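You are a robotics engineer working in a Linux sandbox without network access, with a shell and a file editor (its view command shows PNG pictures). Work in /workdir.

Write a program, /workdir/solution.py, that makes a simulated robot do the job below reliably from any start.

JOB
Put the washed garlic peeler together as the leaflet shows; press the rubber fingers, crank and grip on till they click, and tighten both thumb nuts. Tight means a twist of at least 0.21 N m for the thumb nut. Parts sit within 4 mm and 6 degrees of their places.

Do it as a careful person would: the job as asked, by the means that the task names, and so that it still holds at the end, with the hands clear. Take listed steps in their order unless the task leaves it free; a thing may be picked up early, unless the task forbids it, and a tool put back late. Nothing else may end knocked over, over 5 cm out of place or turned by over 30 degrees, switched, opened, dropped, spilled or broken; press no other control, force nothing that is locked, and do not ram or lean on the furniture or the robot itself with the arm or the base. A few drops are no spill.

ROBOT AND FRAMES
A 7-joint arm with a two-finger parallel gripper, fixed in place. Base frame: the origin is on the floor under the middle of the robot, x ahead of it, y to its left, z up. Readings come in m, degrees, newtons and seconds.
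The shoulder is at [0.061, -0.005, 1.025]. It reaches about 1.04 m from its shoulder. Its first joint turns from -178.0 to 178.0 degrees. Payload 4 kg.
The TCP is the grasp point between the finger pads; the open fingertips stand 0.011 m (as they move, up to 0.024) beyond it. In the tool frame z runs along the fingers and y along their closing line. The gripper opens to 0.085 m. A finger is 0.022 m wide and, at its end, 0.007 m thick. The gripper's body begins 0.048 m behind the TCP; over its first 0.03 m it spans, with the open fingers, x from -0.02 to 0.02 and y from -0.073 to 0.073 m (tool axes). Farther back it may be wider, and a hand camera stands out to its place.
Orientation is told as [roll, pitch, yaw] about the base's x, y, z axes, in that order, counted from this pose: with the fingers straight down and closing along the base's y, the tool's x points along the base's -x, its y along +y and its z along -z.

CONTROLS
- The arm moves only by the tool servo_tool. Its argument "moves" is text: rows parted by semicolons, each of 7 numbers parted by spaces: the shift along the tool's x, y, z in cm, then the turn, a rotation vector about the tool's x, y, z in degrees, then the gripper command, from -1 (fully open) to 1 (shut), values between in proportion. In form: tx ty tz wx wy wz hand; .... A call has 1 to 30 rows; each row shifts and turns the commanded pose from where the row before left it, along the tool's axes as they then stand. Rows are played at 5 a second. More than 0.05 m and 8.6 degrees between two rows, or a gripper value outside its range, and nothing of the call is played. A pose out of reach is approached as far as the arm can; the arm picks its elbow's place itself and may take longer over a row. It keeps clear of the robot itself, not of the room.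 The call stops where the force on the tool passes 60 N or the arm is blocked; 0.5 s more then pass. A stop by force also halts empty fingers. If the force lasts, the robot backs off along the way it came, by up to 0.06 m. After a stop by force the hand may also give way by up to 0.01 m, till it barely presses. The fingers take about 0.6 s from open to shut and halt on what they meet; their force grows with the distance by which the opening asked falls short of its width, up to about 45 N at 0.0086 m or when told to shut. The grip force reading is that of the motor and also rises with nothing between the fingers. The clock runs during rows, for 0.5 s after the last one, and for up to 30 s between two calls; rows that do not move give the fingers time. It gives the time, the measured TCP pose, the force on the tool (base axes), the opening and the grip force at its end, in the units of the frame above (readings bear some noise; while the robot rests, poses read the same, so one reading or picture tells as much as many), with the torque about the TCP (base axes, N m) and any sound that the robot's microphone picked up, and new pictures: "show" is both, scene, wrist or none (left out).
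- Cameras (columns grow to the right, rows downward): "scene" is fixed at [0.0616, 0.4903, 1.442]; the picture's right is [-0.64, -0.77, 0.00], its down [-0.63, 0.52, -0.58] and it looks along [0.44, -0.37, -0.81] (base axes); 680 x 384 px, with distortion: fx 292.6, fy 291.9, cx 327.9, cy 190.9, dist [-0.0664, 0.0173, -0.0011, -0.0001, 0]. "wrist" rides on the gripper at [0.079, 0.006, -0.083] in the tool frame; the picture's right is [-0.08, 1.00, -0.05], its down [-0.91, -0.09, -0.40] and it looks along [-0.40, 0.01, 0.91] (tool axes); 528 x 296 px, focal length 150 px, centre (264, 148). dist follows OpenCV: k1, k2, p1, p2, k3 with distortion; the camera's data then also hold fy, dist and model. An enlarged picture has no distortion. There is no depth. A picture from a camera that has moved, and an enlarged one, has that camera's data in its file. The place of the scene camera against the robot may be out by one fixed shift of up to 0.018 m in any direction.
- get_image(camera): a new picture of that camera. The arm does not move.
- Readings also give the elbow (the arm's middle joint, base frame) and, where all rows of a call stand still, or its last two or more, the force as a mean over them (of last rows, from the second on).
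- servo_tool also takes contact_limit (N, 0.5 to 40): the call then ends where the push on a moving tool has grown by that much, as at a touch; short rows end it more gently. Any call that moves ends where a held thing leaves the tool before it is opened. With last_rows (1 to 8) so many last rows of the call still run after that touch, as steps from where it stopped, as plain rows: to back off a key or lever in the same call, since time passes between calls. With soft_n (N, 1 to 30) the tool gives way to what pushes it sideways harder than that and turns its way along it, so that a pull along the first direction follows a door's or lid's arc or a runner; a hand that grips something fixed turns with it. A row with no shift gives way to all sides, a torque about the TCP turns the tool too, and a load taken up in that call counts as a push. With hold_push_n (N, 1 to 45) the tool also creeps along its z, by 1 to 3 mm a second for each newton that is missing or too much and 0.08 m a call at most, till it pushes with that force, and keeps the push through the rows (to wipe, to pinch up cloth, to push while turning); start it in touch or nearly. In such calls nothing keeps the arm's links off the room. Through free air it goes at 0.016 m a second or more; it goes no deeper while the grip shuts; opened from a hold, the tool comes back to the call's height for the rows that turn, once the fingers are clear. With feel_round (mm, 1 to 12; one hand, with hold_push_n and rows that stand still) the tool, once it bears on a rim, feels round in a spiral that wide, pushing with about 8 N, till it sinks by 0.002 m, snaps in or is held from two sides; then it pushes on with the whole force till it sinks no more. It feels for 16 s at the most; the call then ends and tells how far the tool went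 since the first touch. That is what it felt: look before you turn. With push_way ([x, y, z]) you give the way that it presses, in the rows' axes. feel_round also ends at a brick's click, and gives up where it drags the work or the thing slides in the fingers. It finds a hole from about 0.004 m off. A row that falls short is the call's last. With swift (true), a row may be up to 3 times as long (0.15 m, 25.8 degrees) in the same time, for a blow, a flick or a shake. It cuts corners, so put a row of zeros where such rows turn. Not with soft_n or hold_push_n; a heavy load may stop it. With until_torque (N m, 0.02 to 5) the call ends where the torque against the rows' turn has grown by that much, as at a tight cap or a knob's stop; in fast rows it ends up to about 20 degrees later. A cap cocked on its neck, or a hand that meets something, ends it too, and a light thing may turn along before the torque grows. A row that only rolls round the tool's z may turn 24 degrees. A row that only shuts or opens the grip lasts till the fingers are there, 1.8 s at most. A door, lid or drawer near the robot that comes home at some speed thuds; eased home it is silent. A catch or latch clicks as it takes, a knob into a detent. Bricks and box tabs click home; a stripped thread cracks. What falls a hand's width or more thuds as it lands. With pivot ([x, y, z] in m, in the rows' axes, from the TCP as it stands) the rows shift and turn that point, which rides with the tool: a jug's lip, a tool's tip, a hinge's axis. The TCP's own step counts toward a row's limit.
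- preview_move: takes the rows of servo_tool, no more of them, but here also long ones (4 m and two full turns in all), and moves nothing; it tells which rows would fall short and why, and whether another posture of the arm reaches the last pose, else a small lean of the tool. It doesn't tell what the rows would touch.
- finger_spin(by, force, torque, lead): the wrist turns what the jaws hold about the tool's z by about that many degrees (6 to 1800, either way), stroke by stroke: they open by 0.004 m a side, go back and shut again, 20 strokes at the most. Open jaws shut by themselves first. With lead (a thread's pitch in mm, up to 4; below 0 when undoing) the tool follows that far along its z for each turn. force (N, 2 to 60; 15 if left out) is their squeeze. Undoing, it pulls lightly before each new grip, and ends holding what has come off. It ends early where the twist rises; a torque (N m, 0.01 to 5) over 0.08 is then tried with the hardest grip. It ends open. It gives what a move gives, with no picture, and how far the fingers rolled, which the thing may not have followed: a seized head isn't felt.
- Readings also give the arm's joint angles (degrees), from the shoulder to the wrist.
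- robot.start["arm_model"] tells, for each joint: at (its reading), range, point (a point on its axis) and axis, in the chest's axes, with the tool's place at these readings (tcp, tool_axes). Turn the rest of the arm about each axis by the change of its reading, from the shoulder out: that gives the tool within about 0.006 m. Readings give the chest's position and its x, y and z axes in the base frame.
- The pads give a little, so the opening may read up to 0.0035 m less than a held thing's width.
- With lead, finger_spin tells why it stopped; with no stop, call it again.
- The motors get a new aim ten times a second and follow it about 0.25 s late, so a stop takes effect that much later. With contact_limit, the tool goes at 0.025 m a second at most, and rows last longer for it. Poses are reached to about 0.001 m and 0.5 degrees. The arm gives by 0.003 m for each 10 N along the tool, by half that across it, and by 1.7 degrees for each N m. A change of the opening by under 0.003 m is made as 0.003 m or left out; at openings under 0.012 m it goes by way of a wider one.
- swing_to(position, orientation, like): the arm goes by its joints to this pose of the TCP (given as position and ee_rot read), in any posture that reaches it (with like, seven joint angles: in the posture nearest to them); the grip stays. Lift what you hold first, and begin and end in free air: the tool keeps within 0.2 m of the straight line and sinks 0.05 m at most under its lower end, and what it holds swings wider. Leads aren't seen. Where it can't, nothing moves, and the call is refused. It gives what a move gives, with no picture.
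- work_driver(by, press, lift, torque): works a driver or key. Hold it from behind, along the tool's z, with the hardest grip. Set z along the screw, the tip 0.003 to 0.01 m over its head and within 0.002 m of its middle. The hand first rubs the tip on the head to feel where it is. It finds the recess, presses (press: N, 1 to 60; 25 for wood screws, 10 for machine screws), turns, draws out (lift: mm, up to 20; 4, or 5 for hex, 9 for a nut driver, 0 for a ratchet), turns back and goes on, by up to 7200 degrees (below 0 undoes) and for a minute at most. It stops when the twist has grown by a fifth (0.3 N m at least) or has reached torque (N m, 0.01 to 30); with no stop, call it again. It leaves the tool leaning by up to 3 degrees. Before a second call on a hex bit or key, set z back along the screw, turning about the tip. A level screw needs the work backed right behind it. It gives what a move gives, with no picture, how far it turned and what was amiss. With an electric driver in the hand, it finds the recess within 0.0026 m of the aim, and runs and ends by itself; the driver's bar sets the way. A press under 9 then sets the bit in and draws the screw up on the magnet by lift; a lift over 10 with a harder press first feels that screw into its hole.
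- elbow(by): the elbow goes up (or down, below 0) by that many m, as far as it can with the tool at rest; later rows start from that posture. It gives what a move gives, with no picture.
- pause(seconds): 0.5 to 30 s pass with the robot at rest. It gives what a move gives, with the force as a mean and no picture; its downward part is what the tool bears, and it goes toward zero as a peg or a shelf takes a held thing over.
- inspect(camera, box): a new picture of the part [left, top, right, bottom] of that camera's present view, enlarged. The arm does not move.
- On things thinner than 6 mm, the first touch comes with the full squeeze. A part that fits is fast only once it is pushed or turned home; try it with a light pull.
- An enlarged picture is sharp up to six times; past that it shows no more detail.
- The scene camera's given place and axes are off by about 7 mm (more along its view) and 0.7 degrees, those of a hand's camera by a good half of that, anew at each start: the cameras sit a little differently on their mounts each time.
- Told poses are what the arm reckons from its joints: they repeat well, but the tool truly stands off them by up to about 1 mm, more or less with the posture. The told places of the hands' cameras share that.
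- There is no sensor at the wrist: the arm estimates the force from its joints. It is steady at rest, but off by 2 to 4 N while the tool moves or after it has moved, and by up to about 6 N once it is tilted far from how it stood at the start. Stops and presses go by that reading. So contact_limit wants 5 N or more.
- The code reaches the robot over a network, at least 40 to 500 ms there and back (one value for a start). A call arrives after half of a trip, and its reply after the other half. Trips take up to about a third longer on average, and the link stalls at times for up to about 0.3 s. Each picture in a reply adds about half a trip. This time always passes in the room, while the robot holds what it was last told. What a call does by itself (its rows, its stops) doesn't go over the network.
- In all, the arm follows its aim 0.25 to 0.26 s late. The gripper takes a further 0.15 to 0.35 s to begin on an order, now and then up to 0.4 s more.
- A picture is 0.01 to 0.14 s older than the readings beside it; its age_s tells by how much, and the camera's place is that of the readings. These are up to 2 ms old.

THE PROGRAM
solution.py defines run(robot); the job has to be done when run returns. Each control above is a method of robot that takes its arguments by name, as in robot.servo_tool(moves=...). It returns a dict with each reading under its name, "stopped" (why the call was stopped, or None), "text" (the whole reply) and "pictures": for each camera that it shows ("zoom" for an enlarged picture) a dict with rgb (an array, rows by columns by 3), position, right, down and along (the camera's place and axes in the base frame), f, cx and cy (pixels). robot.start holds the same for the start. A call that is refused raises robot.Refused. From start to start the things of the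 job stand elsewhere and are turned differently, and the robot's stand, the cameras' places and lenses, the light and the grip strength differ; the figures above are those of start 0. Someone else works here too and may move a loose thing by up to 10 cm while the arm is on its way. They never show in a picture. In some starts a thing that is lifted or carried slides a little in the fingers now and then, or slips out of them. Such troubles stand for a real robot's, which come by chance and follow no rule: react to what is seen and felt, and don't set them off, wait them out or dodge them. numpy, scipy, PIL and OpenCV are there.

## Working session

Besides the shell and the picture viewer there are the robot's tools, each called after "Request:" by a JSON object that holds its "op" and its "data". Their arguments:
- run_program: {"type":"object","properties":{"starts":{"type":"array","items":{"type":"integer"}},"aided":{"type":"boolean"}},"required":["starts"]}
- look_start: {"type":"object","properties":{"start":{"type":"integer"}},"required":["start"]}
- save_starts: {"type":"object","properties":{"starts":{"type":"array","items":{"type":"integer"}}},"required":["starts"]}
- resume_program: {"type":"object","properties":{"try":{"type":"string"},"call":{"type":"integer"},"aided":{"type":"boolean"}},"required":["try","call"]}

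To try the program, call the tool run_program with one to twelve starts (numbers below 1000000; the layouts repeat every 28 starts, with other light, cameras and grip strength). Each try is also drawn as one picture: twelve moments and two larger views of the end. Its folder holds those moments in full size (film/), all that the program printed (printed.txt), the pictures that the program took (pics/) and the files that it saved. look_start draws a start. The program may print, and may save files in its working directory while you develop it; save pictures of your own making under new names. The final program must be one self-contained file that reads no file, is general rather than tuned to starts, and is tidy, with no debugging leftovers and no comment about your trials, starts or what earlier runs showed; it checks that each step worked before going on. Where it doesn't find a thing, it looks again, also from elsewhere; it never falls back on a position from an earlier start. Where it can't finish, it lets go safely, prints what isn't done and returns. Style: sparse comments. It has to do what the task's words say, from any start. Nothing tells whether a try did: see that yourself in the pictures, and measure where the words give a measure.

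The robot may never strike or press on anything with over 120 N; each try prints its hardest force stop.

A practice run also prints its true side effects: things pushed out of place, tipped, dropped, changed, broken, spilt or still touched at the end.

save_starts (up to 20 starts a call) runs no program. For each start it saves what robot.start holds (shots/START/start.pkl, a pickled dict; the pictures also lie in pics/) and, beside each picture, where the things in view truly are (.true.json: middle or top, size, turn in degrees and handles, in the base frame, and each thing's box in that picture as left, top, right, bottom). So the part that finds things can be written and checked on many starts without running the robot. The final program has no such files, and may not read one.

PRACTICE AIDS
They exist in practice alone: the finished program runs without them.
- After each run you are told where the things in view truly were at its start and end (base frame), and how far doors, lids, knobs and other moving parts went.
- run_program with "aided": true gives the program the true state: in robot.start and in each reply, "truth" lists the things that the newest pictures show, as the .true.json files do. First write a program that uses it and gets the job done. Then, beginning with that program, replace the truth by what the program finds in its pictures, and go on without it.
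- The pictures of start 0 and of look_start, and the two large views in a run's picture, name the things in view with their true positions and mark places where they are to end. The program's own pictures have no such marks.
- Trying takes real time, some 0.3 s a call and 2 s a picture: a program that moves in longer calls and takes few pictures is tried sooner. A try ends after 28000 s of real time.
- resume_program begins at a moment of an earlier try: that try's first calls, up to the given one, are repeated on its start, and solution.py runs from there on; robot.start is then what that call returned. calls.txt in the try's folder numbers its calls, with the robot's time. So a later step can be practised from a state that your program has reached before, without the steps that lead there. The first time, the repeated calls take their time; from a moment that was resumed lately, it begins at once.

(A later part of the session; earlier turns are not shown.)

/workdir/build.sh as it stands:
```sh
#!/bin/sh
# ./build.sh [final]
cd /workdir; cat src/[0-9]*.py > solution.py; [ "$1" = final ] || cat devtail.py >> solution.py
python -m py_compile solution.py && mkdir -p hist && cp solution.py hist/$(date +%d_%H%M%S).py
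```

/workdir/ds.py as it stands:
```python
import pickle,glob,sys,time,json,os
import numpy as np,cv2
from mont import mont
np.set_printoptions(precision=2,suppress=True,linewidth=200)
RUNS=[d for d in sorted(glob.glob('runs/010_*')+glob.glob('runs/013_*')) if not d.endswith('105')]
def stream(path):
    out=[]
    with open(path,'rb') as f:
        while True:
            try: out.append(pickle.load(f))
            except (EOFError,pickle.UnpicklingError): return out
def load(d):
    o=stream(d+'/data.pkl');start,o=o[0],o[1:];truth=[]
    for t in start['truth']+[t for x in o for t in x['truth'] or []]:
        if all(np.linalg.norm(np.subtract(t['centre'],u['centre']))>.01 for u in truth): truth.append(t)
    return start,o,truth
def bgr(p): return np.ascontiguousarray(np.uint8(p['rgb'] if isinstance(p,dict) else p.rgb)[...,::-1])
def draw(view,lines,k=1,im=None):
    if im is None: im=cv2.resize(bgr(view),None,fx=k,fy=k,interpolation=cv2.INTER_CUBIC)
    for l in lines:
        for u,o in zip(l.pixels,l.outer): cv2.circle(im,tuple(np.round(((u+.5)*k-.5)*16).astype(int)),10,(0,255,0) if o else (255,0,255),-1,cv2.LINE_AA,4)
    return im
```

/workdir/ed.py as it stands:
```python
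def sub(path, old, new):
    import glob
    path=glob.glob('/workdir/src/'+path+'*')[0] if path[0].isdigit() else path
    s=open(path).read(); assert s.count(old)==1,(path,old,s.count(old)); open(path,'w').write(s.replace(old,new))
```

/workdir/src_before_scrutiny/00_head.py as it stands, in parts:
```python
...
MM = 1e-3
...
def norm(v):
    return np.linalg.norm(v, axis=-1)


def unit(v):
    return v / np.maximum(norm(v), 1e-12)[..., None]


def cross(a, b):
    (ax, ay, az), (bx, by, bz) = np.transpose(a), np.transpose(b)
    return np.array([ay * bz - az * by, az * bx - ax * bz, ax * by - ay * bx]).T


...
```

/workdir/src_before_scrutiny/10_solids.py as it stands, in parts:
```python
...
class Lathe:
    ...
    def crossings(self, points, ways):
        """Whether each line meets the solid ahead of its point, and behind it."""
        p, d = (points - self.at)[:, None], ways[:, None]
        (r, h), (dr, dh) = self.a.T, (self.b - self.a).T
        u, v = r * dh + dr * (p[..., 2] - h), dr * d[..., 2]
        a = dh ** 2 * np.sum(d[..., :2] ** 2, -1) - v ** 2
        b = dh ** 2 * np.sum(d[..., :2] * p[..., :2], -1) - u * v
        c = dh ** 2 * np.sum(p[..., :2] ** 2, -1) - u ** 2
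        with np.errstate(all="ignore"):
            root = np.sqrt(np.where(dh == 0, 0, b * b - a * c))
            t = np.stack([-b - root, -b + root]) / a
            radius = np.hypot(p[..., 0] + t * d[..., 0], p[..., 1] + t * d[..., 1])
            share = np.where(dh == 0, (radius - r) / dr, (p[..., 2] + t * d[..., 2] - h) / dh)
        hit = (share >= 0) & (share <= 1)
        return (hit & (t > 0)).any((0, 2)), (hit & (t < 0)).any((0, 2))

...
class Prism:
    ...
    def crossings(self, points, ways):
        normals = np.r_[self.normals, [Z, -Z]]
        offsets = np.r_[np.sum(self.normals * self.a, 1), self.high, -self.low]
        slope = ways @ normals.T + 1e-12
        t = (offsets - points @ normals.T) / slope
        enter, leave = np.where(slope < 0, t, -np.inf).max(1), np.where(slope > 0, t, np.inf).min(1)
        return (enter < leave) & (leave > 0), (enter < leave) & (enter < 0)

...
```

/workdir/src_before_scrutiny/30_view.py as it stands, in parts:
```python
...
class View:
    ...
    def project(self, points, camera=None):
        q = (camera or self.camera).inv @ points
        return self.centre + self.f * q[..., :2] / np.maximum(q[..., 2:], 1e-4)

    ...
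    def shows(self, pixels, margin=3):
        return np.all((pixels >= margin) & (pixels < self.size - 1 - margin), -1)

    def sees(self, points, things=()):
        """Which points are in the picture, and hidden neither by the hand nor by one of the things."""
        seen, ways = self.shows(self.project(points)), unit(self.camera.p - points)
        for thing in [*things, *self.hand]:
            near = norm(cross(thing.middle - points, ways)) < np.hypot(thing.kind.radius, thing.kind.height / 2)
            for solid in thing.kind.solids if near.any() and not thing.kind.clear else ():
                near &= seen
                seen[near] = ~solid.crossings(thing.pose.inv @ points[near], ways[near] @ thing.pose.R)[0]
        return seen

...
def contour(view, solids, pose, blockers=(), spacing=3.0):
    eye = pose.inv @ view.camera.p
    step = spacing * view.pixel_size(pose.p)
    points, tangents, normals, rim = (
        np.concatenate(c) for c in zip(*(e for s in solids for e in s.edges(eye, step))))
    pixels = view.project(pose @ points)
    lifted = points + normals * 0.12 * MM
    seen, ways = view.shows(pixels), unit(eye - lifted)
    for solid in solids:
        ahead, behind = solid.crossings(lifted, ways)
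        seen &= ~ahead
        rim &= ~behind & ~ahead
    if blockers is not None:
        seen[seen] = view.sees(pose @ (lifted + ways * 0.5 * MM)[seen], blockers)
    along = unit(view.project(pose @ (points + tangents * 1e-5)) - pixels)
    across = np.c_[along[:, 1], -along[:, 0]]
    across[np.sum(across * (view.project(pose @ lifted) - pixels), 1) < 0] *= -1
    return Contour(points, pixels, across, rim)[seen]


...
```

```bash
cd /workdir && sed -n 271,520p src/80_job*; cat devtail.py
```

```text
        if seat.name == "lid":
            yaws = self.bench.part("base").pose.yaw + np.array([0, 180])
        if seat.name == "crank":
            yaws = [self.bench.part("lid").pose.yaw]

        def goals(held):
            if between(held.pose.axis, -Z) < seat.lean:
                yield from ((0, upright(place, yaw), rise) for yaw in yaws)

        return goals

    def install(self, seat):
        """Brings a part to its seat, by way of the table where it has to be stood up or taken anew."""
        bench, hand, thing = self.bench, self.hand, None
        for _ in range(6):
            if not bench.held:
                hand.fetch(thing or hand.approach(bench.kinds[seat.name]), self.seat_goals(seat))
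            bench.held.tries += 1
            if bench.held.tries > TRIES_PER_HOLD:
                thing = hand.lay_aside()
            elif goal := hand.best_goal(self.seat_goals(seat)):
                return self.insert(seat, goal)
            else:
                thing = hand.set_down()
        raise Trouble(f"the {seat.name} can't be held the right way")

    def look_past_part(self, points, tool):
        """A picture of some points, from near above the tool pose, that the held part hides little of."""
        bench, arm, cloud = self.bench, self.arm, self.bench.cloud()
        top = max(thing.points[:, 2].max() for thing in bench.built + bench.loose)
        above = tool.moved(Z * (top + 0.025 - (tool @ bench.held.points)[:, 2].min()))

        def worth(shift):
            q = arm.eased(above.moved(turn(Z * above.yaw) @ shift))
            if gaps(hand_boxes(arm.width), q, cloud).min() < 0.012 or norm(arm.wrist(q)[:2]) < 0.2:
                return -1 - norm(shift)
            return self.eyes.imagine(q).sees(points[::1 + len(points) // 200], [bench.held.carried(q)]).mean() - norm(shift)

        shift = max((np.array([x, y, 0]) for x in (0, -0.04, -0.08, -0.12, 0.04) for y in (0, 0.08, -0.08)), key=worth)
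        self.hand.hover(above.moved(turn(Z * above.yaw) @ shift), 0)
        return self.eyes.look(points)

    def sight(self, seat, tool):
        """Measures where the seat is, with the arm posed much as it will be when the part goes on."""
        bench, parent = self.bench, self.bench.part(seat.parent)
        entry = self.place_of(seat) + Z * seat.depth * bench.scale
        points = parent.points[norm(parent.points - entry) < seat.window * MM]
        view = self.look_past_part(points, tool)
        group = [thing for thing in bench.built if thing is parent or thing.kind.name == seat.name == "finger"]
        blockers = [*bench.others(*group), bench.held.carried(view.tool)]
        frame, play = upright(points.mean(0)), [3, 3, 0, 0, 0, 4 * (seat.window > 100 and parent.kind.period > 0)]
        found = carried(group, turn_on_shaft(view, group, blockers)) if seat.name == "grip" else group
        found = carried(found, fit([view], found, frame, play, 8 * MM, blockers))
        if seat.name == "finger":
            found = carried(found, turn_on_shaft(view, found, blockers))
            found = carried(found, fit([view], found, frame, play, 0.1 * MM, blockers))
        score = bench.finder.rate([view], found[0], blockers + found[1:])
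        if score < 0.25:
            bench.find_peeler()
            raise Trouble(f"the {seat.parent} isn't where it was")
        for thing, seen in zip(group, found):
            thing.pose = seen.pose

    def line_up(self, seat, goal):
        """Brings the held part just over the mouth of its seat; gives the pose in which it is home."""
        bench, hand, depth = self.bench, self.hand, seat.depth * self.bench.scale
        parent = bench.part(seat.parent)
        yaw = goal.yaw - parent.pose.yaw
        self.sight(seat, hand.tool_for(goal))
        goal = upright(self.place_of(seat), parent.pose.yaw + yaw)
        hand.hover(hand.tool_for(goal), depth + GAP + 8 * MM)
        hand.check_hold(may_have_slid=True)
        tool = hand.tool_for(goal)
        if not hand.planner.allows(tool, hand.width) or self.arm.go(tool.moved(Z * (depth + 3 * MM))):
            raise Trouble(f"the {seat.name} can't be lined up as it is held")
        return goal

    def slide_on(self, seat, goal):
        """Lowers the part as far as it goes with a light touch; tells by how many mm it stays short."""
        arm, hand, tool = self.arm, self.hand, self.hand.tool_for(goal)

        def short():
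            return (arm.pose.p - hand.tool_for(goal).p)[2] / MM

        hand.lower(tool.moved(-Z * 1.5 * MM), careful=7 * MM)
        if short() > 1.8:
            hand.check_hold(may_have_slid=True)
        widths = [4, 6] if norm((hand.tool_for(goal).p - tool.p)[:2]) < 2.5 * MM else []
        while widths and short() > seat.snug + 2 - len(widths):
            before = short()
            arm.follow([arm.aim] * 5, hold_push_n=8, feel_round=widths[0], push_way=(-arm.aim.R[2]).tolist())
            arm.aim = arm.pose
            hand.lower(Pose(arm.pose.p - Z * (short() + 1.5) * MM, tool.R))
            if before - short() < 3 or short() < seat.snug + 1:
                widths.pop(0)
        if short() > seat.snug + 1 or arm.width < 0.5 * hand.width:
            hand.rise(seat.depth * self.bench.scale - short() * MM)
            raise Trouble(f"the {seat.name} doesn't go on")
        return short()

    def insert(self, seat, goal):
        arm, hand = self.arm, self.hand
        goal, arm.sounds = self.line_up(seat, goal), ""
        short = self.slide_on(seat, goal)
        self.home = seat.fit == "loose" and short < 1.8
        if seat.fit == "click":
            arm.go(self.yielding(seat) @ arm.aim, 2 * MM)
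            hand.press(32)
        elif seat.fit != "thread" and not self.home:
            hand.press(18, (short + 1) * MM)
        thing = hand.let_go()
        self.placed[seat] = replace(thing, pose=upright(self.place_of(seat), thing.pose.yaw))
        self.bench.built.append(self.placed[seat])

    def yielding(self, seat):
        """How a seat moves under a push: the rotor tips on its collar."""
        place = self.place_of(seat)
        axis = unit(cross(Z, place - self.bench.part("base").pose.p))
        return about(place, ROTOR_TILT * (seat.name == "finger"), axis)

    def secure(self, seat):
        """Presses a part home where it isn't yet, and makes sure of it by ear or eye."""
        thing, clicks = self.placed[seat], seat.fit == "click"
        if clicks and "snap" in self.arm.sounds:
            return
        if seat.top and not self.home:
            if clicks:
                self.stand_off(seat)
            top = self.yielding(seat) @ (thing.pose.p + Z * seat.top * self.bench.scale)
            if self.hand.press_on(thing, top, seat.straddle * MM, 50 if clicks else 42) > 4.5:
                self.reject(seat, "can't be pressed home")
        if "snap" in self.arm.sounds if clicks else self.glance(thing):
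            return
        if self.stand_off(seat) > (1 if clicks else 3):
            self.home = False
            raise Trouble(f"the {seat.name} isn't home")

    def stand_off(self, seat):
        """By how many mm a placed part stands high; one that can't be pressed home from there counts as loose again."""
        high = (self.measure(seat) - self.place_of(seat))[2] / MM
        if not -5 < high < (seat.snug + 1 if seat.top else 3):
            self.reject(seat, "isn't on its seat")
        return high

    def reject(self, seat, reason):
        """Counts a placed part as loose again."""
        thing = self.placed.pop(seat)
        self.bench.built.remove(thing)
        self.bench.loose.append(thing)
        raise Trouble(f"the {seat.name} {reason}")

    def glance(self, thing):
        """Whether the part shows in its place from where the hand is."""
        view, others = self.eyes.look(thing.points), self.bench.others(thing)
        play = [1, 1, 0, 0, 0, 5 * bool(thing.kind.period)]
        found = thing.carried(fit([view], [thing], upright(thing.middle), play, 3 * MM, others))
        score = self.bench.finder.rate([view], found, others)
        if score < 0.4 or norm(found.pose.p - thing.pose.p) > 2.5 * MM:
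            return False
        thing.pose = upright(thing.pose.p, found.pose.yaw)
        return True

    def measure(self, seat):
        """Where a placed part is, from two sides; one that is off its seat counts as loose or lost again."""
        bench, thing, views = self.bench, self.placed[seat], []
        bearing, others = self.arm.bearing(thing.pose.p), bench.others(thing)
        above = np.r_[thing.pose.p[:2], max(part.points[:, 2].max() for part in bench.built) + 0.055]
        for side in 90, -90:
            bench.travel(Pose(above + level(bearing + side) * 0.06, pointing_down(bearing)))
            views.append(self.eyes.look(thing.points, 0.02))
        play = [2, 2, 8, 1, 1, 5 * bool(thing.kind.period)]
        found = thing.carried(fit(views, [thing], upright(thing.middle), play, 6 * MM, others))
        score = bench.finder.rate(views, found, others)
        if score < 0.3:
            self.reject(seat, "isn't seen in its place")
        thing.pose = upright(found.pose.p, found.pose.yaw)
        if norm((thing.pose.p - self.place_of(seat))[:2]) > 9 * MM:
            self.reject(seat, "stands beside its place")
        return thing.pose.p

    def nut_gap(self, seat):
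        return self.measure(seat)[2] - self.bench.table - NUT_SEAT * self.bench.scale

    def spin(self, seat, by, squeeze):
        """Turns a nut down by that far at most; gives 1 if it came tight, 2 if it was so already, else 0."""
        arm, nut = self.arm, self.placed[seat]
        tool = Pose(nut.pose @ nut.kind.handle + Z * fingertip(nut.kind.width), pointing_down(arm.bearing(nut.pose.p)))
        arm.opening = nut.kind.width + SLACK
        self.hand.hover(tool, 0.016)
        self.hand.lower(tool)
        if norm(arm.pose.p - tool.p) > 2.5 * MM:
            raise Trouble("the jaws don't get down round a nut")
        angle = float(np.clip(360 * by / PITCH, 30, 1800))
        stop = arm.command("finger_spin", by=angle, force=squeeze, torque=TIGHT, lead=PITCH / MM) or ""
        arm.opening, rolled = max(arm.width, nut.kind.width + 9 * MM), arm.reply.get("fingers rolled", 0)
        seated = self.bench.table + NUT_SEAT * self.bench.scale - nut.pose.p[2]
        nut.pose = nut.pose.moved(Z * max(seated, arm.pose.p[2] - tool.p[2]))
        self.hand.rise(0.025)
        slips_at = re.search(r"at about ([\d.]+) N m", stop)
        tight = float(slips_at[1]) > 0.26 if slips_at else "torque asked for" in stop
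        return tight * (1 + (rolled < 45))

    def tighten(self, nuts):
        """Tightening one nut may ease the other, so they are tried in turn till both have held again."""
        proof = dict.fromkeys(nuts, 0)
        for nut in nuts * 7:
            tight = self.spin(nut, 3 * MM, 35)
            proof[nut] = tight and proof[nut] + tight
            if min(proof.values()) >= 3:
                return
        raise Trouble("a nut doesn't come tight")

    def screw_down(self, seat):
        """One nut tightened alone would lever the lid up, so the first stops short till the second is down."""
        nuts = [other for other in self.placed if other.fit == "thread"]
        leave = (2.5 if len(nuts) == 1 else 1) * MM
        for _ in range(5):
            gap = self.nut_gap(seat)
            if gap < leave + 1.2 * MM:
                break
            self.spin(seat, gap - leave, 15)
        else:
            raise Trouble("a nut doesn't run down its rod")
        if len(nuts) == 2:
            self.tighten(nuts)
            if max(map(self.nut_gap, nuts)) > 2.5 * MM:
                raise Trouble("a nut is tight short of the lid")

    def withdraw(self):
        """Sets down what the hand still holds and takes it well clear."""
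        if self.bench.held:
            self.hand.lay_aside()
        self.bench.lookout(self.arm.bearing(self.arm.pose.p), 0.4)


def run(robot):
    cv2.setNumThreads(1)
    job = Job(robot)
    try:
        job.run()
        print("The peeler is together and both nuts are tight.")
    except Trouble as trouble:
        print(f"Stopped: {trouble}. Not done:", ", ".join(seat.name for seat in job.to_do))
    try:
        job.attempt(3, job.withdraw)
    except Trouble as trouble:
        print("The hand couldn't withdraw:", trouble)


# ---- development only
import sys as _sys, pickle as _pickle, time as _time, traceback as _tb
np.set_printoptions(precision=1, suppress=True, linewidth=220)
_S = dict(t=0, n=0, pic=0, log=None, hook=None)
def _log(*a): print('%4d %6.1f p%03d' % (_S['n'], _S['t'], _S['pic']), *a, file=_S['log'], flush=True)
def _d(a, b): return '%s %s' % ((a.p - b.p) / MM, turn_of(a.R @ b.R.T))
def _th(t): return '%s%s tilt%.0f s%.2f' % (t.kind.name, (t.middle / MM).round().astype(int), t.pose.tilt, t.score)
class _Rec:
    def __init__(s, robot):
        s.r, s.start, s.Refused, s.f = robot, robot.start, robot.Refused, open('rec.pkl', 'wb'); _pickle.dump(robot.start, s.f)
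    def __getattr__(s, name):
        def call(**k):
            try: r = _drop(s.r, name, k) or getattr(s.r, name)(**k)
            except s.Refused as e:
                _pickle.dump((name, k, str(e)), s.f); _log('REFUSED', name, str(e)[:200]); raise
            q = dict(r); q['pictures'] = {c: dict(p, rgb=cv2.imencode('.png', p['rgb'])[1]) for c, p in (r.get('pictures') or {}).items()}
            _pickle.dump((name, k, q), s.f); s.f.flush(); _note(name, k, r)
            return r
        return call
STRESS = 1
_rng = np.random.default_rng()
def _drop(robot, name, k):
    if not _S.get('drop') or name != 'servo_tool' or len(k) > 1: return None
    rows = k['moves'].split('; '); n, w = _S['drop']
    if not rows[0].endswith(' 1.0000'): _S['drop'] = None; return None
    if n >= len(rows): _S['drop'] = n - len(rows), w; return None
    _S['drop'] = None; g = '%.3f' % max(-1, 1 - 2 * (w + 7 * MM) / WIDEST)
    rows = rows[:n] + [r.rsplit(' ', 1)[0] + ' ' + g for r in (rows[n:] + ['0 0 0 0 0 0 0'] * 3)[:2]]
    robot.servo_tool(moves='; '.join(rows)); r = robot.servo_tool(moves='0 0 0 0 0 0 1')
    _log('INJECTED DROP w%.1f' % (r['grip_width'] / MM))
    return dict(r, stopped='the held thing left the tool') if r['grip_width'] < w / 2 else r
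def _stress(name, L, r):
    if name == 'Hand.fetch':
        _S['drop'] = (int(_rng.integers(1, 12)), L['arm'].width) if _rng.random() < (0.12 if L['name'] == 'finger' else 0.35) else None
def _note(name, k, r):
    _S['t'] = r.get('time', _S['t']); _S['n'] += 1; _S['pic'] += bool(r.get('pictures'))
    if r.get('stopped') or r.get('heard') or 'out of reach' in r['text'] or name in ('finger_spin', 'swing_to', 'elbow') or 'feel_round' in k:
        _log('   >', name, {a: b for a, b in k.items() if a not in ('moves', 'push_way')}, 'z%.1f' % (r['position'][2] / MM), 'F', r['force'], 'w%.1f' % (r['grip_width'] / MM),
             ' | '.join(l.replace('the force on the tool changed by as much as was asked','touch').split('; the commanded')[0][:170] for l in r['text'].split('\n') if not l.startswith(('time', 'position', 'ee_rot', 'force', 'mean force', 'wrist_t', 'grip_w', 'grasp_f', 'joint angles', 'elbow', 'chest', 'truth', 'joints allow'))))
def _truth(L, r):
    j = L['self']; b = j.bench; seat = L['seat']; out = '%s cpu %.0f' % (seat.name, _time.process_time())
    if 'truth' in b.robot.start:
        T = b.robot.r.get_image(camera='wrist').get('truth') or []; t = j.placed[seat]; want = upright(j.place_of(seat), t.pose.yaw) @ t.kind.middle
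        u = min(T, key=lambda u: norm(u['centre'] - want) + (seat.name not in u['name']), default=None)
        if u: out += ' TRUE %s %s tilt %s' % (u['name'], (u['centre'] - want) / MM, u.get('tilt'))
    return out + ' ======'
def _true(b, t):
    if 'truth' not in b.robot.start: return None, ''
    T = [u for u in b.robot.r.get_image(camera='wrist').get('truth') or [] if u['name'].endswith(t.kind.name)]
    u = min(T, key=lambda u: norm(u['centre'] - t.middle), default=None)
    return u, u and ' TRUE %s tilt %s' % (((u['centre'] - t.middle) / MM).round().astype(int), u.get('tilt')) or ''
def _pack(t): return t.kind.name, t.pose.p, t.pose.R, t.kind.points[:, 0].max() * 2
def _sample(L):
    b = L['self']; u, text = _true(b, L['found'])
    with open('samples.pkl', 'ab') as f:
        _pickle.dump(dict(n=_S['n'], thing=_S['thing'], others=[_pack(t) for t in L['others']], found=_pack(L['found']), score=L['found'].score, truth=u), f)
    return text
_W = {
    'calibrate': lambda L, r: 'E %s %s base %s %.1f scale %.4f q %.2f' % (r[0].p / MM, turn_of(r[0].R), r[1].p / MM, r[1].yaw, r[2] / MM, r[3]),
    'Bench.take_stock': lambda L, r: ', '.join(_th(t) for t in L['self'].loose + L['self'].boards) + ' MISSING %s' % [k.name for k in L['self'].missing()],
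    'Finder.candidates': lambda L, r: len(L['kinds']) < 6 and ', '.join(_th(t) for t in r[:3] if t.score > .2),
    'Bench.examine': lambda L, r: _th(L['thing']) + (_true(L['self'], L['thing'])[1] if _S.get('drill') else ''),
    'Bench.search': lambda L, r: 'missing %s' % [k.name for k in L['self'].missing()],
    'Planner.grasp': lambda L, r: r and 'cost %.1f att %s w%.0f r%.2f' % (L['best'], L['self'].arm.attitude(r.tool).round(), r.width / MM, norm((r.tool.p - L['self'].arm.shoulder)[:2])),
    'Hand.fetch': lambda L, r: '%s tool err %s width %.1f/%.1f j %s' % (L['name'], _d(L['arm'].pose.moved(-Z * .02), L['grasp'].tool), L['arm'].width / MM, L['grasp'].width / MM, np.round(L['arm'].joints).astype(int)),
    'Hand.check_hold': lambda L, r: '%s%s change %s score %.2f w %.1f' % (L['thing'].kind.name, '*' * L['may_have_slid'], _d(L['bench'].held.pose, _S['held']), L['best'], L['arm'].width / MM),
    'Hand.set_down': lambda L, r: r and '%s att %s j %s' % (_th(r), L['arm'].attitude(L['tool']).round(), np.round(L['arm'].joints).astype(int)),
    'Hand.lay_aside': lambda L, r: 'at %s' % (L['spot'] / MM),
    'Job.sight': lambda L, r: '%s moved %s score %.2f' % (L['seat'].parent, (L['self'].place_of(L['seat']) - L['entry'])[:2] / MM, L['score']),
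    'Job.install': lambda L, r: None,
    'Hand.lower': lambda L, r: L['self'].bench.held and 'err %s F %s' % (_d(L['self'].arm.pose, L['tool']), L['self'].arm.force),
    'Job.mount': _truth,
    'Job.spin': lambda L, r: '%s rolled %.0f %s' % (r, L['rolled'], 'truth' in L['self'].bench.robot.start and [(u['name'][-3:], round(u['centre'][2] * 1000), u['yaw'], u['tilt']) for u in L['self'].bench.robot.r.get_image(camera='wrist')['truth'] if u['name'][-3:] in ('nut', 'lid')]),
    'Job.glance': lambda L, r: '%s %s score %.2f' % (r, _d(L['found'].pose, L['thing'].pose), L['score']),
    'Hand.press': lambda L, r: 'way %s now %s F %s' % (L['way'] / MM, _d(L['arm'].pose, L['start']), L['arm'].force),
    'Hand.press_on': lambda L, r: 'end [ %.1f]' % r,
    'Bench.scrutinise': lambda L, r: '%s %s %s' % (r, _th(L['found']), _sample(L)),
    'Job.measure': lambda L, r: '%s off %s z %.1f tilt %.1f score %.2f' % (L['seat'].name, (r - L['self'].place_of(L['seat'])) / MM, (r[2] - L['bench'].table) / L['bench'].scale, L['found'].pose.tilt, L['score']),
}
def _watch():
    M = _sys.monitoring; M.use_tool_id(3, 'dev'); names = {}
    for n in _W:
        c = eval(n).__code__; names[c] = n; M.set_local_events(3, c, M.events.PY_RETURN | M.events.PY_START)
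    def start(c, o):
        if names[c] == 'Job.install' and _S.get('live'): _save(_sys._getframe(1).f_locals['self'])
        if names[c] == 'Bench.scrutinise': _S['thing'] = _pack(_sys._getframe(1).f_locals['thing'])
        if names[c] == 'Hand.check_hold': _S['held'] = _sys._getframe(1).f_locals['self'].bench.held.pose
    def ret(c, o, r):
        L = _sys._getframe(1).f_locals
        try:
            s = _W[names[c]](L, r)
            if s: _log(names[c].split('.')[-1], s)
        except Exception as e: _log(names[c], 'log error', repr(e))
        if _S['hook']: _S['hook'](names[c], L, r)
    M.register_callback(3, M.events.PY_RETURN, ret); M.register_callback(3, M.events.PY_START, start)
    def init(s, m): Exception.__init__(s, m); _log('TROUBLE', m); _S['hook'] and _S['hook']('Trouble', _sys._getframe(1).f_locals, m)
    Trouble.__init__ = init
def _save(job):
    b = job.bench; pack = lambda ts: [(t.kind.name, t.pose.p, t.pose.R, t.kind.points[:, 0].max() * 2) for t in ts]
    if not b.held:
        with open('states.pkl', 'ab') as f:
            _pickle.dump(dict(n=_S['n'], p=job.arm.pose.p, loose=pack(b.loose), built=pack(b.built), boards=pack(b.boards), table=b.table, scale=b.scale,
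                              error=(b.eyes.error.p, b.eyes.error.R), mount=(b.eyes.mount.p, b.eyes.mount.R), cast=b.finder.cast, known=b.known_table, left=len(job.to_do)), f)
def _stream(path):
    with open(path, 'rb') as f:
        while True:
            try: yield _pickle.load(f)
            except Exception: return
def _resume(robot):
    """Restores the program's state saved at the start of an install() in an earlier run."""
    import glob
    d, st = min(((f[:-11], s) for f in glob.glob('/workdir/runs/*/states.pkl') for s in _stream(f)), key=lambda x: norm(x[1]['p'] - robot.start['position']))
    _log('RESUME', d, st['n'], norm(st['p'] - robot.start['position'])); _S['n'] = st['n']
    first = next(_stream(d + '/rec.pkl')); now = robot.start
    robot.start = dict(first, **{k: v for k, v in now.items() if k not in ('pictures', 'arm_model')})
    def bearings(b):
        b.table, b.scale, b.known_table = st['table'], st['scale'], st['known']; b.kinds = make_kinds(b.scale)
        b.eyes.error, b.eyes.mount = Pose(*st['error']), Pose(*st['mount']); b.finder = Finder.__new__(Finder); b.finder.cast = st['cast']; b.arm.opening = b.arm.width
        for k in 'loose', 'built', 'boards': setattr(b, k, [Thing(b.kinds.get(n) or leaflet_kind(w), Pose(p, R)) for n, p, R, w in st[k]])
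        j = _sys._getframe(1).f_locals['self']; j.placed = dict(zip(STEPS, b.built[1:])); del j.to_do[:-st['left']]
    Bench.get_bearings = bearings
def drill(robot):
    """Drops each part on the way to the base, finds it and stands it up again."""
    job = Job(robot); b, hand, arm = job.bench, job.hand, job.arm; _S['hook'] = None
    b.get_bearings(); _save(job)
    def stand(kind, near):
        thing = None
        for _ in range(4):
            if not b.held:
                if not thing and kind in b.missing(): b.search(hand.last_place)
                thing = thing or (min((t for t in b.loose if t.kind is kind), key=lambda t: id(t) in near) if kind.count > 1 and kind not in b.missing() else hand.approach(kind))
                hand.fetch(thing, hand.planner.table_goals(thing))
            thing = hand.set_down()
            if thing and thing.pose.tilt < 5: return thing
        raise Trouble('not stood up')
    for name in 'stopper bush nut finger collar grip crank rotor pan lid drum crank bush stopper'.split():
        kind = b.kinds[name]; _S['drill'] = False
        try:
            thing = hand.approach(kind); goals = hand.planner.table_goals(thing); hand.fetch(thing, goals)
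            _S['drop'] = int(_rng.integers(2, 10)), arm.width
            base = b.part('base').middle
            try: b.travel(Pose(base + Z * .13, pointing_down(arm.bearing(base)))); b.lookout(arm.bearing(base), .4, 0, .2)
            except Trouble: hand.back_off()
            _S['drill'] = True; near = [id(t) for t in b.loose]; keep = list(b.loose)
            t = job.attempt(2, stand, kind, near); _log('DRILL OK', name, _true(b, t)[1])
        except Trouble as e:
            _log('DRILL FAILED', name, e); _S['drop'] = None
            try:
                if b.held: hand.lay_aside()
                if kind in b.missing() and kind.count == 1:
                    b.lookout(arm.bearing(arm.pose.p), .4); t = Thing(kind, upright(arm.pose.p)); u = _true(b, t)[0]
                    if u: t.pose = upright(u['centre'] - kind.middle, u['yaw']); b.scrutinise(t); b.loose.append(t)
            except Trouble: hand.back_off()
            while kind in b.missing(): kind.count -= 1
DRILL = 1
_run = drill if DRILL else run
def run(robot):
    _S['log'] = open('log.txt', 'w'); _S['live'] = True; _S['hook'] = STRESS and _stress; _watch(); robot = _Rec(robot)
    try:
        if robot.start['time'] > 1 and 'experiment' in globals(): return experiment(robot)
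        if robot.start['time'] > 1: _resume(robot)
        _run(robot)
    except Exception: _log(_tb.format_exc()); print(_tb.format_exc()[-600:])
    _log('END')
```

```bash
cd /workdir && cat ed.py lib.py t_ex.py lg.py
```

```text
def sub(path, old, new):
    import glob
    path=glob.glob('/workdir/src/'+path+'*')[0] if path[0].isdigit() else path
    s=open(path).read(); assert s.count(old)==1,(path,old,s.count(old)); open(path,'w').write(s.replace(old,new))
from ds import *
exec(compile(''.join(open(f).read() for f in sorted(glob.glob('/workdir/src/[0-9]*.py'))),'sol','exec'))
def record(d): return [c for c in stream(d+'/rec.pkl') if isinstance(c,dict) or not isinstance(c[2],str)]
class Fake:
    Refused=KeyError
    def __init__(s,rec): s.rec,s.start,s.n=rec,rec[0],0
    def inspect(s,**k):
        p=s.rec[s.n][2]['pictures']['zoom']; return {'pictures':{'zoom':dict(p,rgb=cv2.imdecode(p['rgb'],1))}}
def job_at(d,n,rec=None):
    """A Job in the last saved state before call n, whose next picture is that of call n."""
    rec=rec or record(d); st=[s for s in stream(d+'/states.pkl') if s['n']<=n][-1]; job=Job(Fake(rec)); b=job.bench
    b.table,b.scale,b.known_table=st['table'],st['scale'],st['known']; b.kinds=make_kinds(b.scale)
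    b.eyes.error,b.eyes.mount=Pose(*st['error']),Pose(*st['mount']); b.finder=Finder.__new__(Finder); b.finder.cast=st['cast']
    for k in 'loose','built','boards': setattr(b,k,[Thing(b.kinds.get(m) or leaflet_kind(w),Pose(p,R)) for m,p,R,w in st[k]])
    job.placed=dict(zip(STEPS,b.built[1:])); del job.to_do[:-st['left']]; goto(job,n); return job
def goto(job,n):
    r=job.bench.robot; r.n=n; job.arm.read([c[2] for c in r.rec[1:n+1] if c[0] not in('inspect','get_image')][-1]); job.arm.aim=job.arm.pose; job.arm.opening=job.arm.width
def samples(d,only=None):
    """Scrutiny samples: dict with job, views, thing, others, found, truth."""
    rec=record(d);job=job_at(d,10**6 if 0 else next(iter(stream(d+'/states.pkl')))['n'],rec);b=job.bench
    un=lambda t:Thing(b.kinds.get(t[0]) or leaflet_kind(t[3]),Pose(t[1],t[2]))
    for s in stream(d+'/samples.pkl'):
        if only and s['n'] not in only: continue
        V=[]
        for n in [n for n in range(1,s['n']+1) if rec[n][0]=='inspect'][-3:]: goto(job,n);V.append(b.eyes.overview())
        yield dict(s,job=job,views=V,thing=un(s['thing']),found=un(s['found']),others=list(map(un,s['others'])),d=d)
def strip(s,t=None,h=200):
    t=t or s['found'];out=[]
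    for v in s['views']:
        im=draw(v,[outline(v,[t],s['others'])[::2]]);u=v.project(t.middle);r=max(30,int(1.2*norm(v.project(t.points)-u).max())+25);r=min(r,400)
        out.append(cv2.warpAffine(im,np.float32([[h/2/r,0,h/2-u[0]*h/2/r],[0,h/2/r,h/2-u[1]*h/2/r]]),(h,h)))
    im=np.hstack(out);cv2.putText(im,'%s:%d %s'%(s['d'][-3:],s['n'],t.kind.name),(2,16),0,.55,(0,255,255),1);return im
from lib import *
for r,n,m in (183,247,250),(185,154,157),(184,1040,1045):
    s=next(samples('runs/028_start%d'%r,[n]));job=s['job'];b=job.bench;t=s['found'];print('bottom',(t.points[:,2].min()-b.table)/MM);t.pose=b.squared(t);goto(job,m);v=b.eyes.overview()
    f=b.finder.settle([v],t,s['others'],8*MM,on_table=False);print(f.score,(f.middle-t.middle)/MM,v.pixel_size(t.middle),v.sees(t.points,s['others']).mean())
    f=t.carried(fit([v],[t],upright(t.middle),[3,3,3,1,1,3],8*MM,s['others']));print(b.finder.rate([v],f,s['others']),(f.middle-t.middle)/MM)
# lg.py RUN a-b [regex] : compact log
import sys,re,glob
for spec in sys.argv[2].split(','):
    a,b=map(int,spec.split('-'))
    for l in open(glob.glob('runs/'+sys.argv[1])[0]+'/log.txt'):
        w=l.split()
        if not w or not w[0].isdigit() or not a<=int(w[0])<=b: continue
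        s=' '.join(w[:1]+w[3:]).replace('[ ','[').replace(' ]',']')
        if re.search(r'> elbow|search missing|candidates$',s) or len(sys.argv)>3 and not re.search(sys.argv[3],s): continue
        s=re.sub(r'tool err .*\] width','w',s);s=re.sub(r' j \[.*','',s);s=s.replace('the arm was stopped on its way: ','').replace('servo_tool ','')
        print(s[:135])
    print()
```

```bash
cd /workdir && export OMP_NUM_THREADS=1 && python - <<'E'
from ed import sub
sub('10','''        """Whether each line meets the solid ahead of its point, and behind it."""''','''        """Whether each line meets the solid on the way from its point, and behind that point."""''')
sub('10','return (hit & (t > 0)).any((0, 2)), (hit & (t < 0)).any((0, 2))','return (hit & (t > 0) & (t < 1)).any((0, 2)), (hit & (t < 0)).any((0, 2))')
sub('10','return (enter < leave) & (leave > 0), (enter < leave) & (enter < 0)','return (enter < leave) & (leave > 0) & (enter < 1), (enter < leave) & (enter < 0)')
sub('30','''seen, ways = self.shows(self.project(points)), unit(self.camera.p - points)''','''seen, ways = self.shows(self.project(points)), self.camera.p - points''')
sub('30','near = norm(cross(thing.middle - points, ways))','near = norm(cross(thing.middle - points, unit(ways)))')
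sub('30','seen, ways = view.shows(pixels), unit(eye - lifted)','seen, ways = view.shows(pixels), eye - lifted')
sub('30','(lifted + ways * 0.5 * MM)','(lifted + unit(ways) * 0.5 * MM)')
E
python t_ex.py
```

```text
bottom 13.708615096815645
0.7349398530152507 [-0.47  0.55  0.38] 0.00013884427753695964 1.0
0.7349279471061008 [-0.46  0.55  0.38]
bottom -1.1225895827954302
0.6716478196922127 [ 1.12 -0.03 -0.77] 0.00016599426035506987 1.0
0.6885461718709469 [ 0.79  0.07 -1.  ]
bottom 19.352372965556807
0.555184664069174 [ 0.6  -2.12 -0.67] 0.00016478866236206965 0.614406779661017
0.5542439865075535 [ 0.66 -2.21 -0.74]
```

```bash
cd /workdir && sed -i 's/^STRESS = 1/STRESS = 0/; s/^DRILL = 1/DRILL = 0/' devtail.py && ./build.sh && grep -n "^STRESS\|^DRILL" solution.py
```

```text
2047:STRESS = 0
2182:DRILL = 0
```

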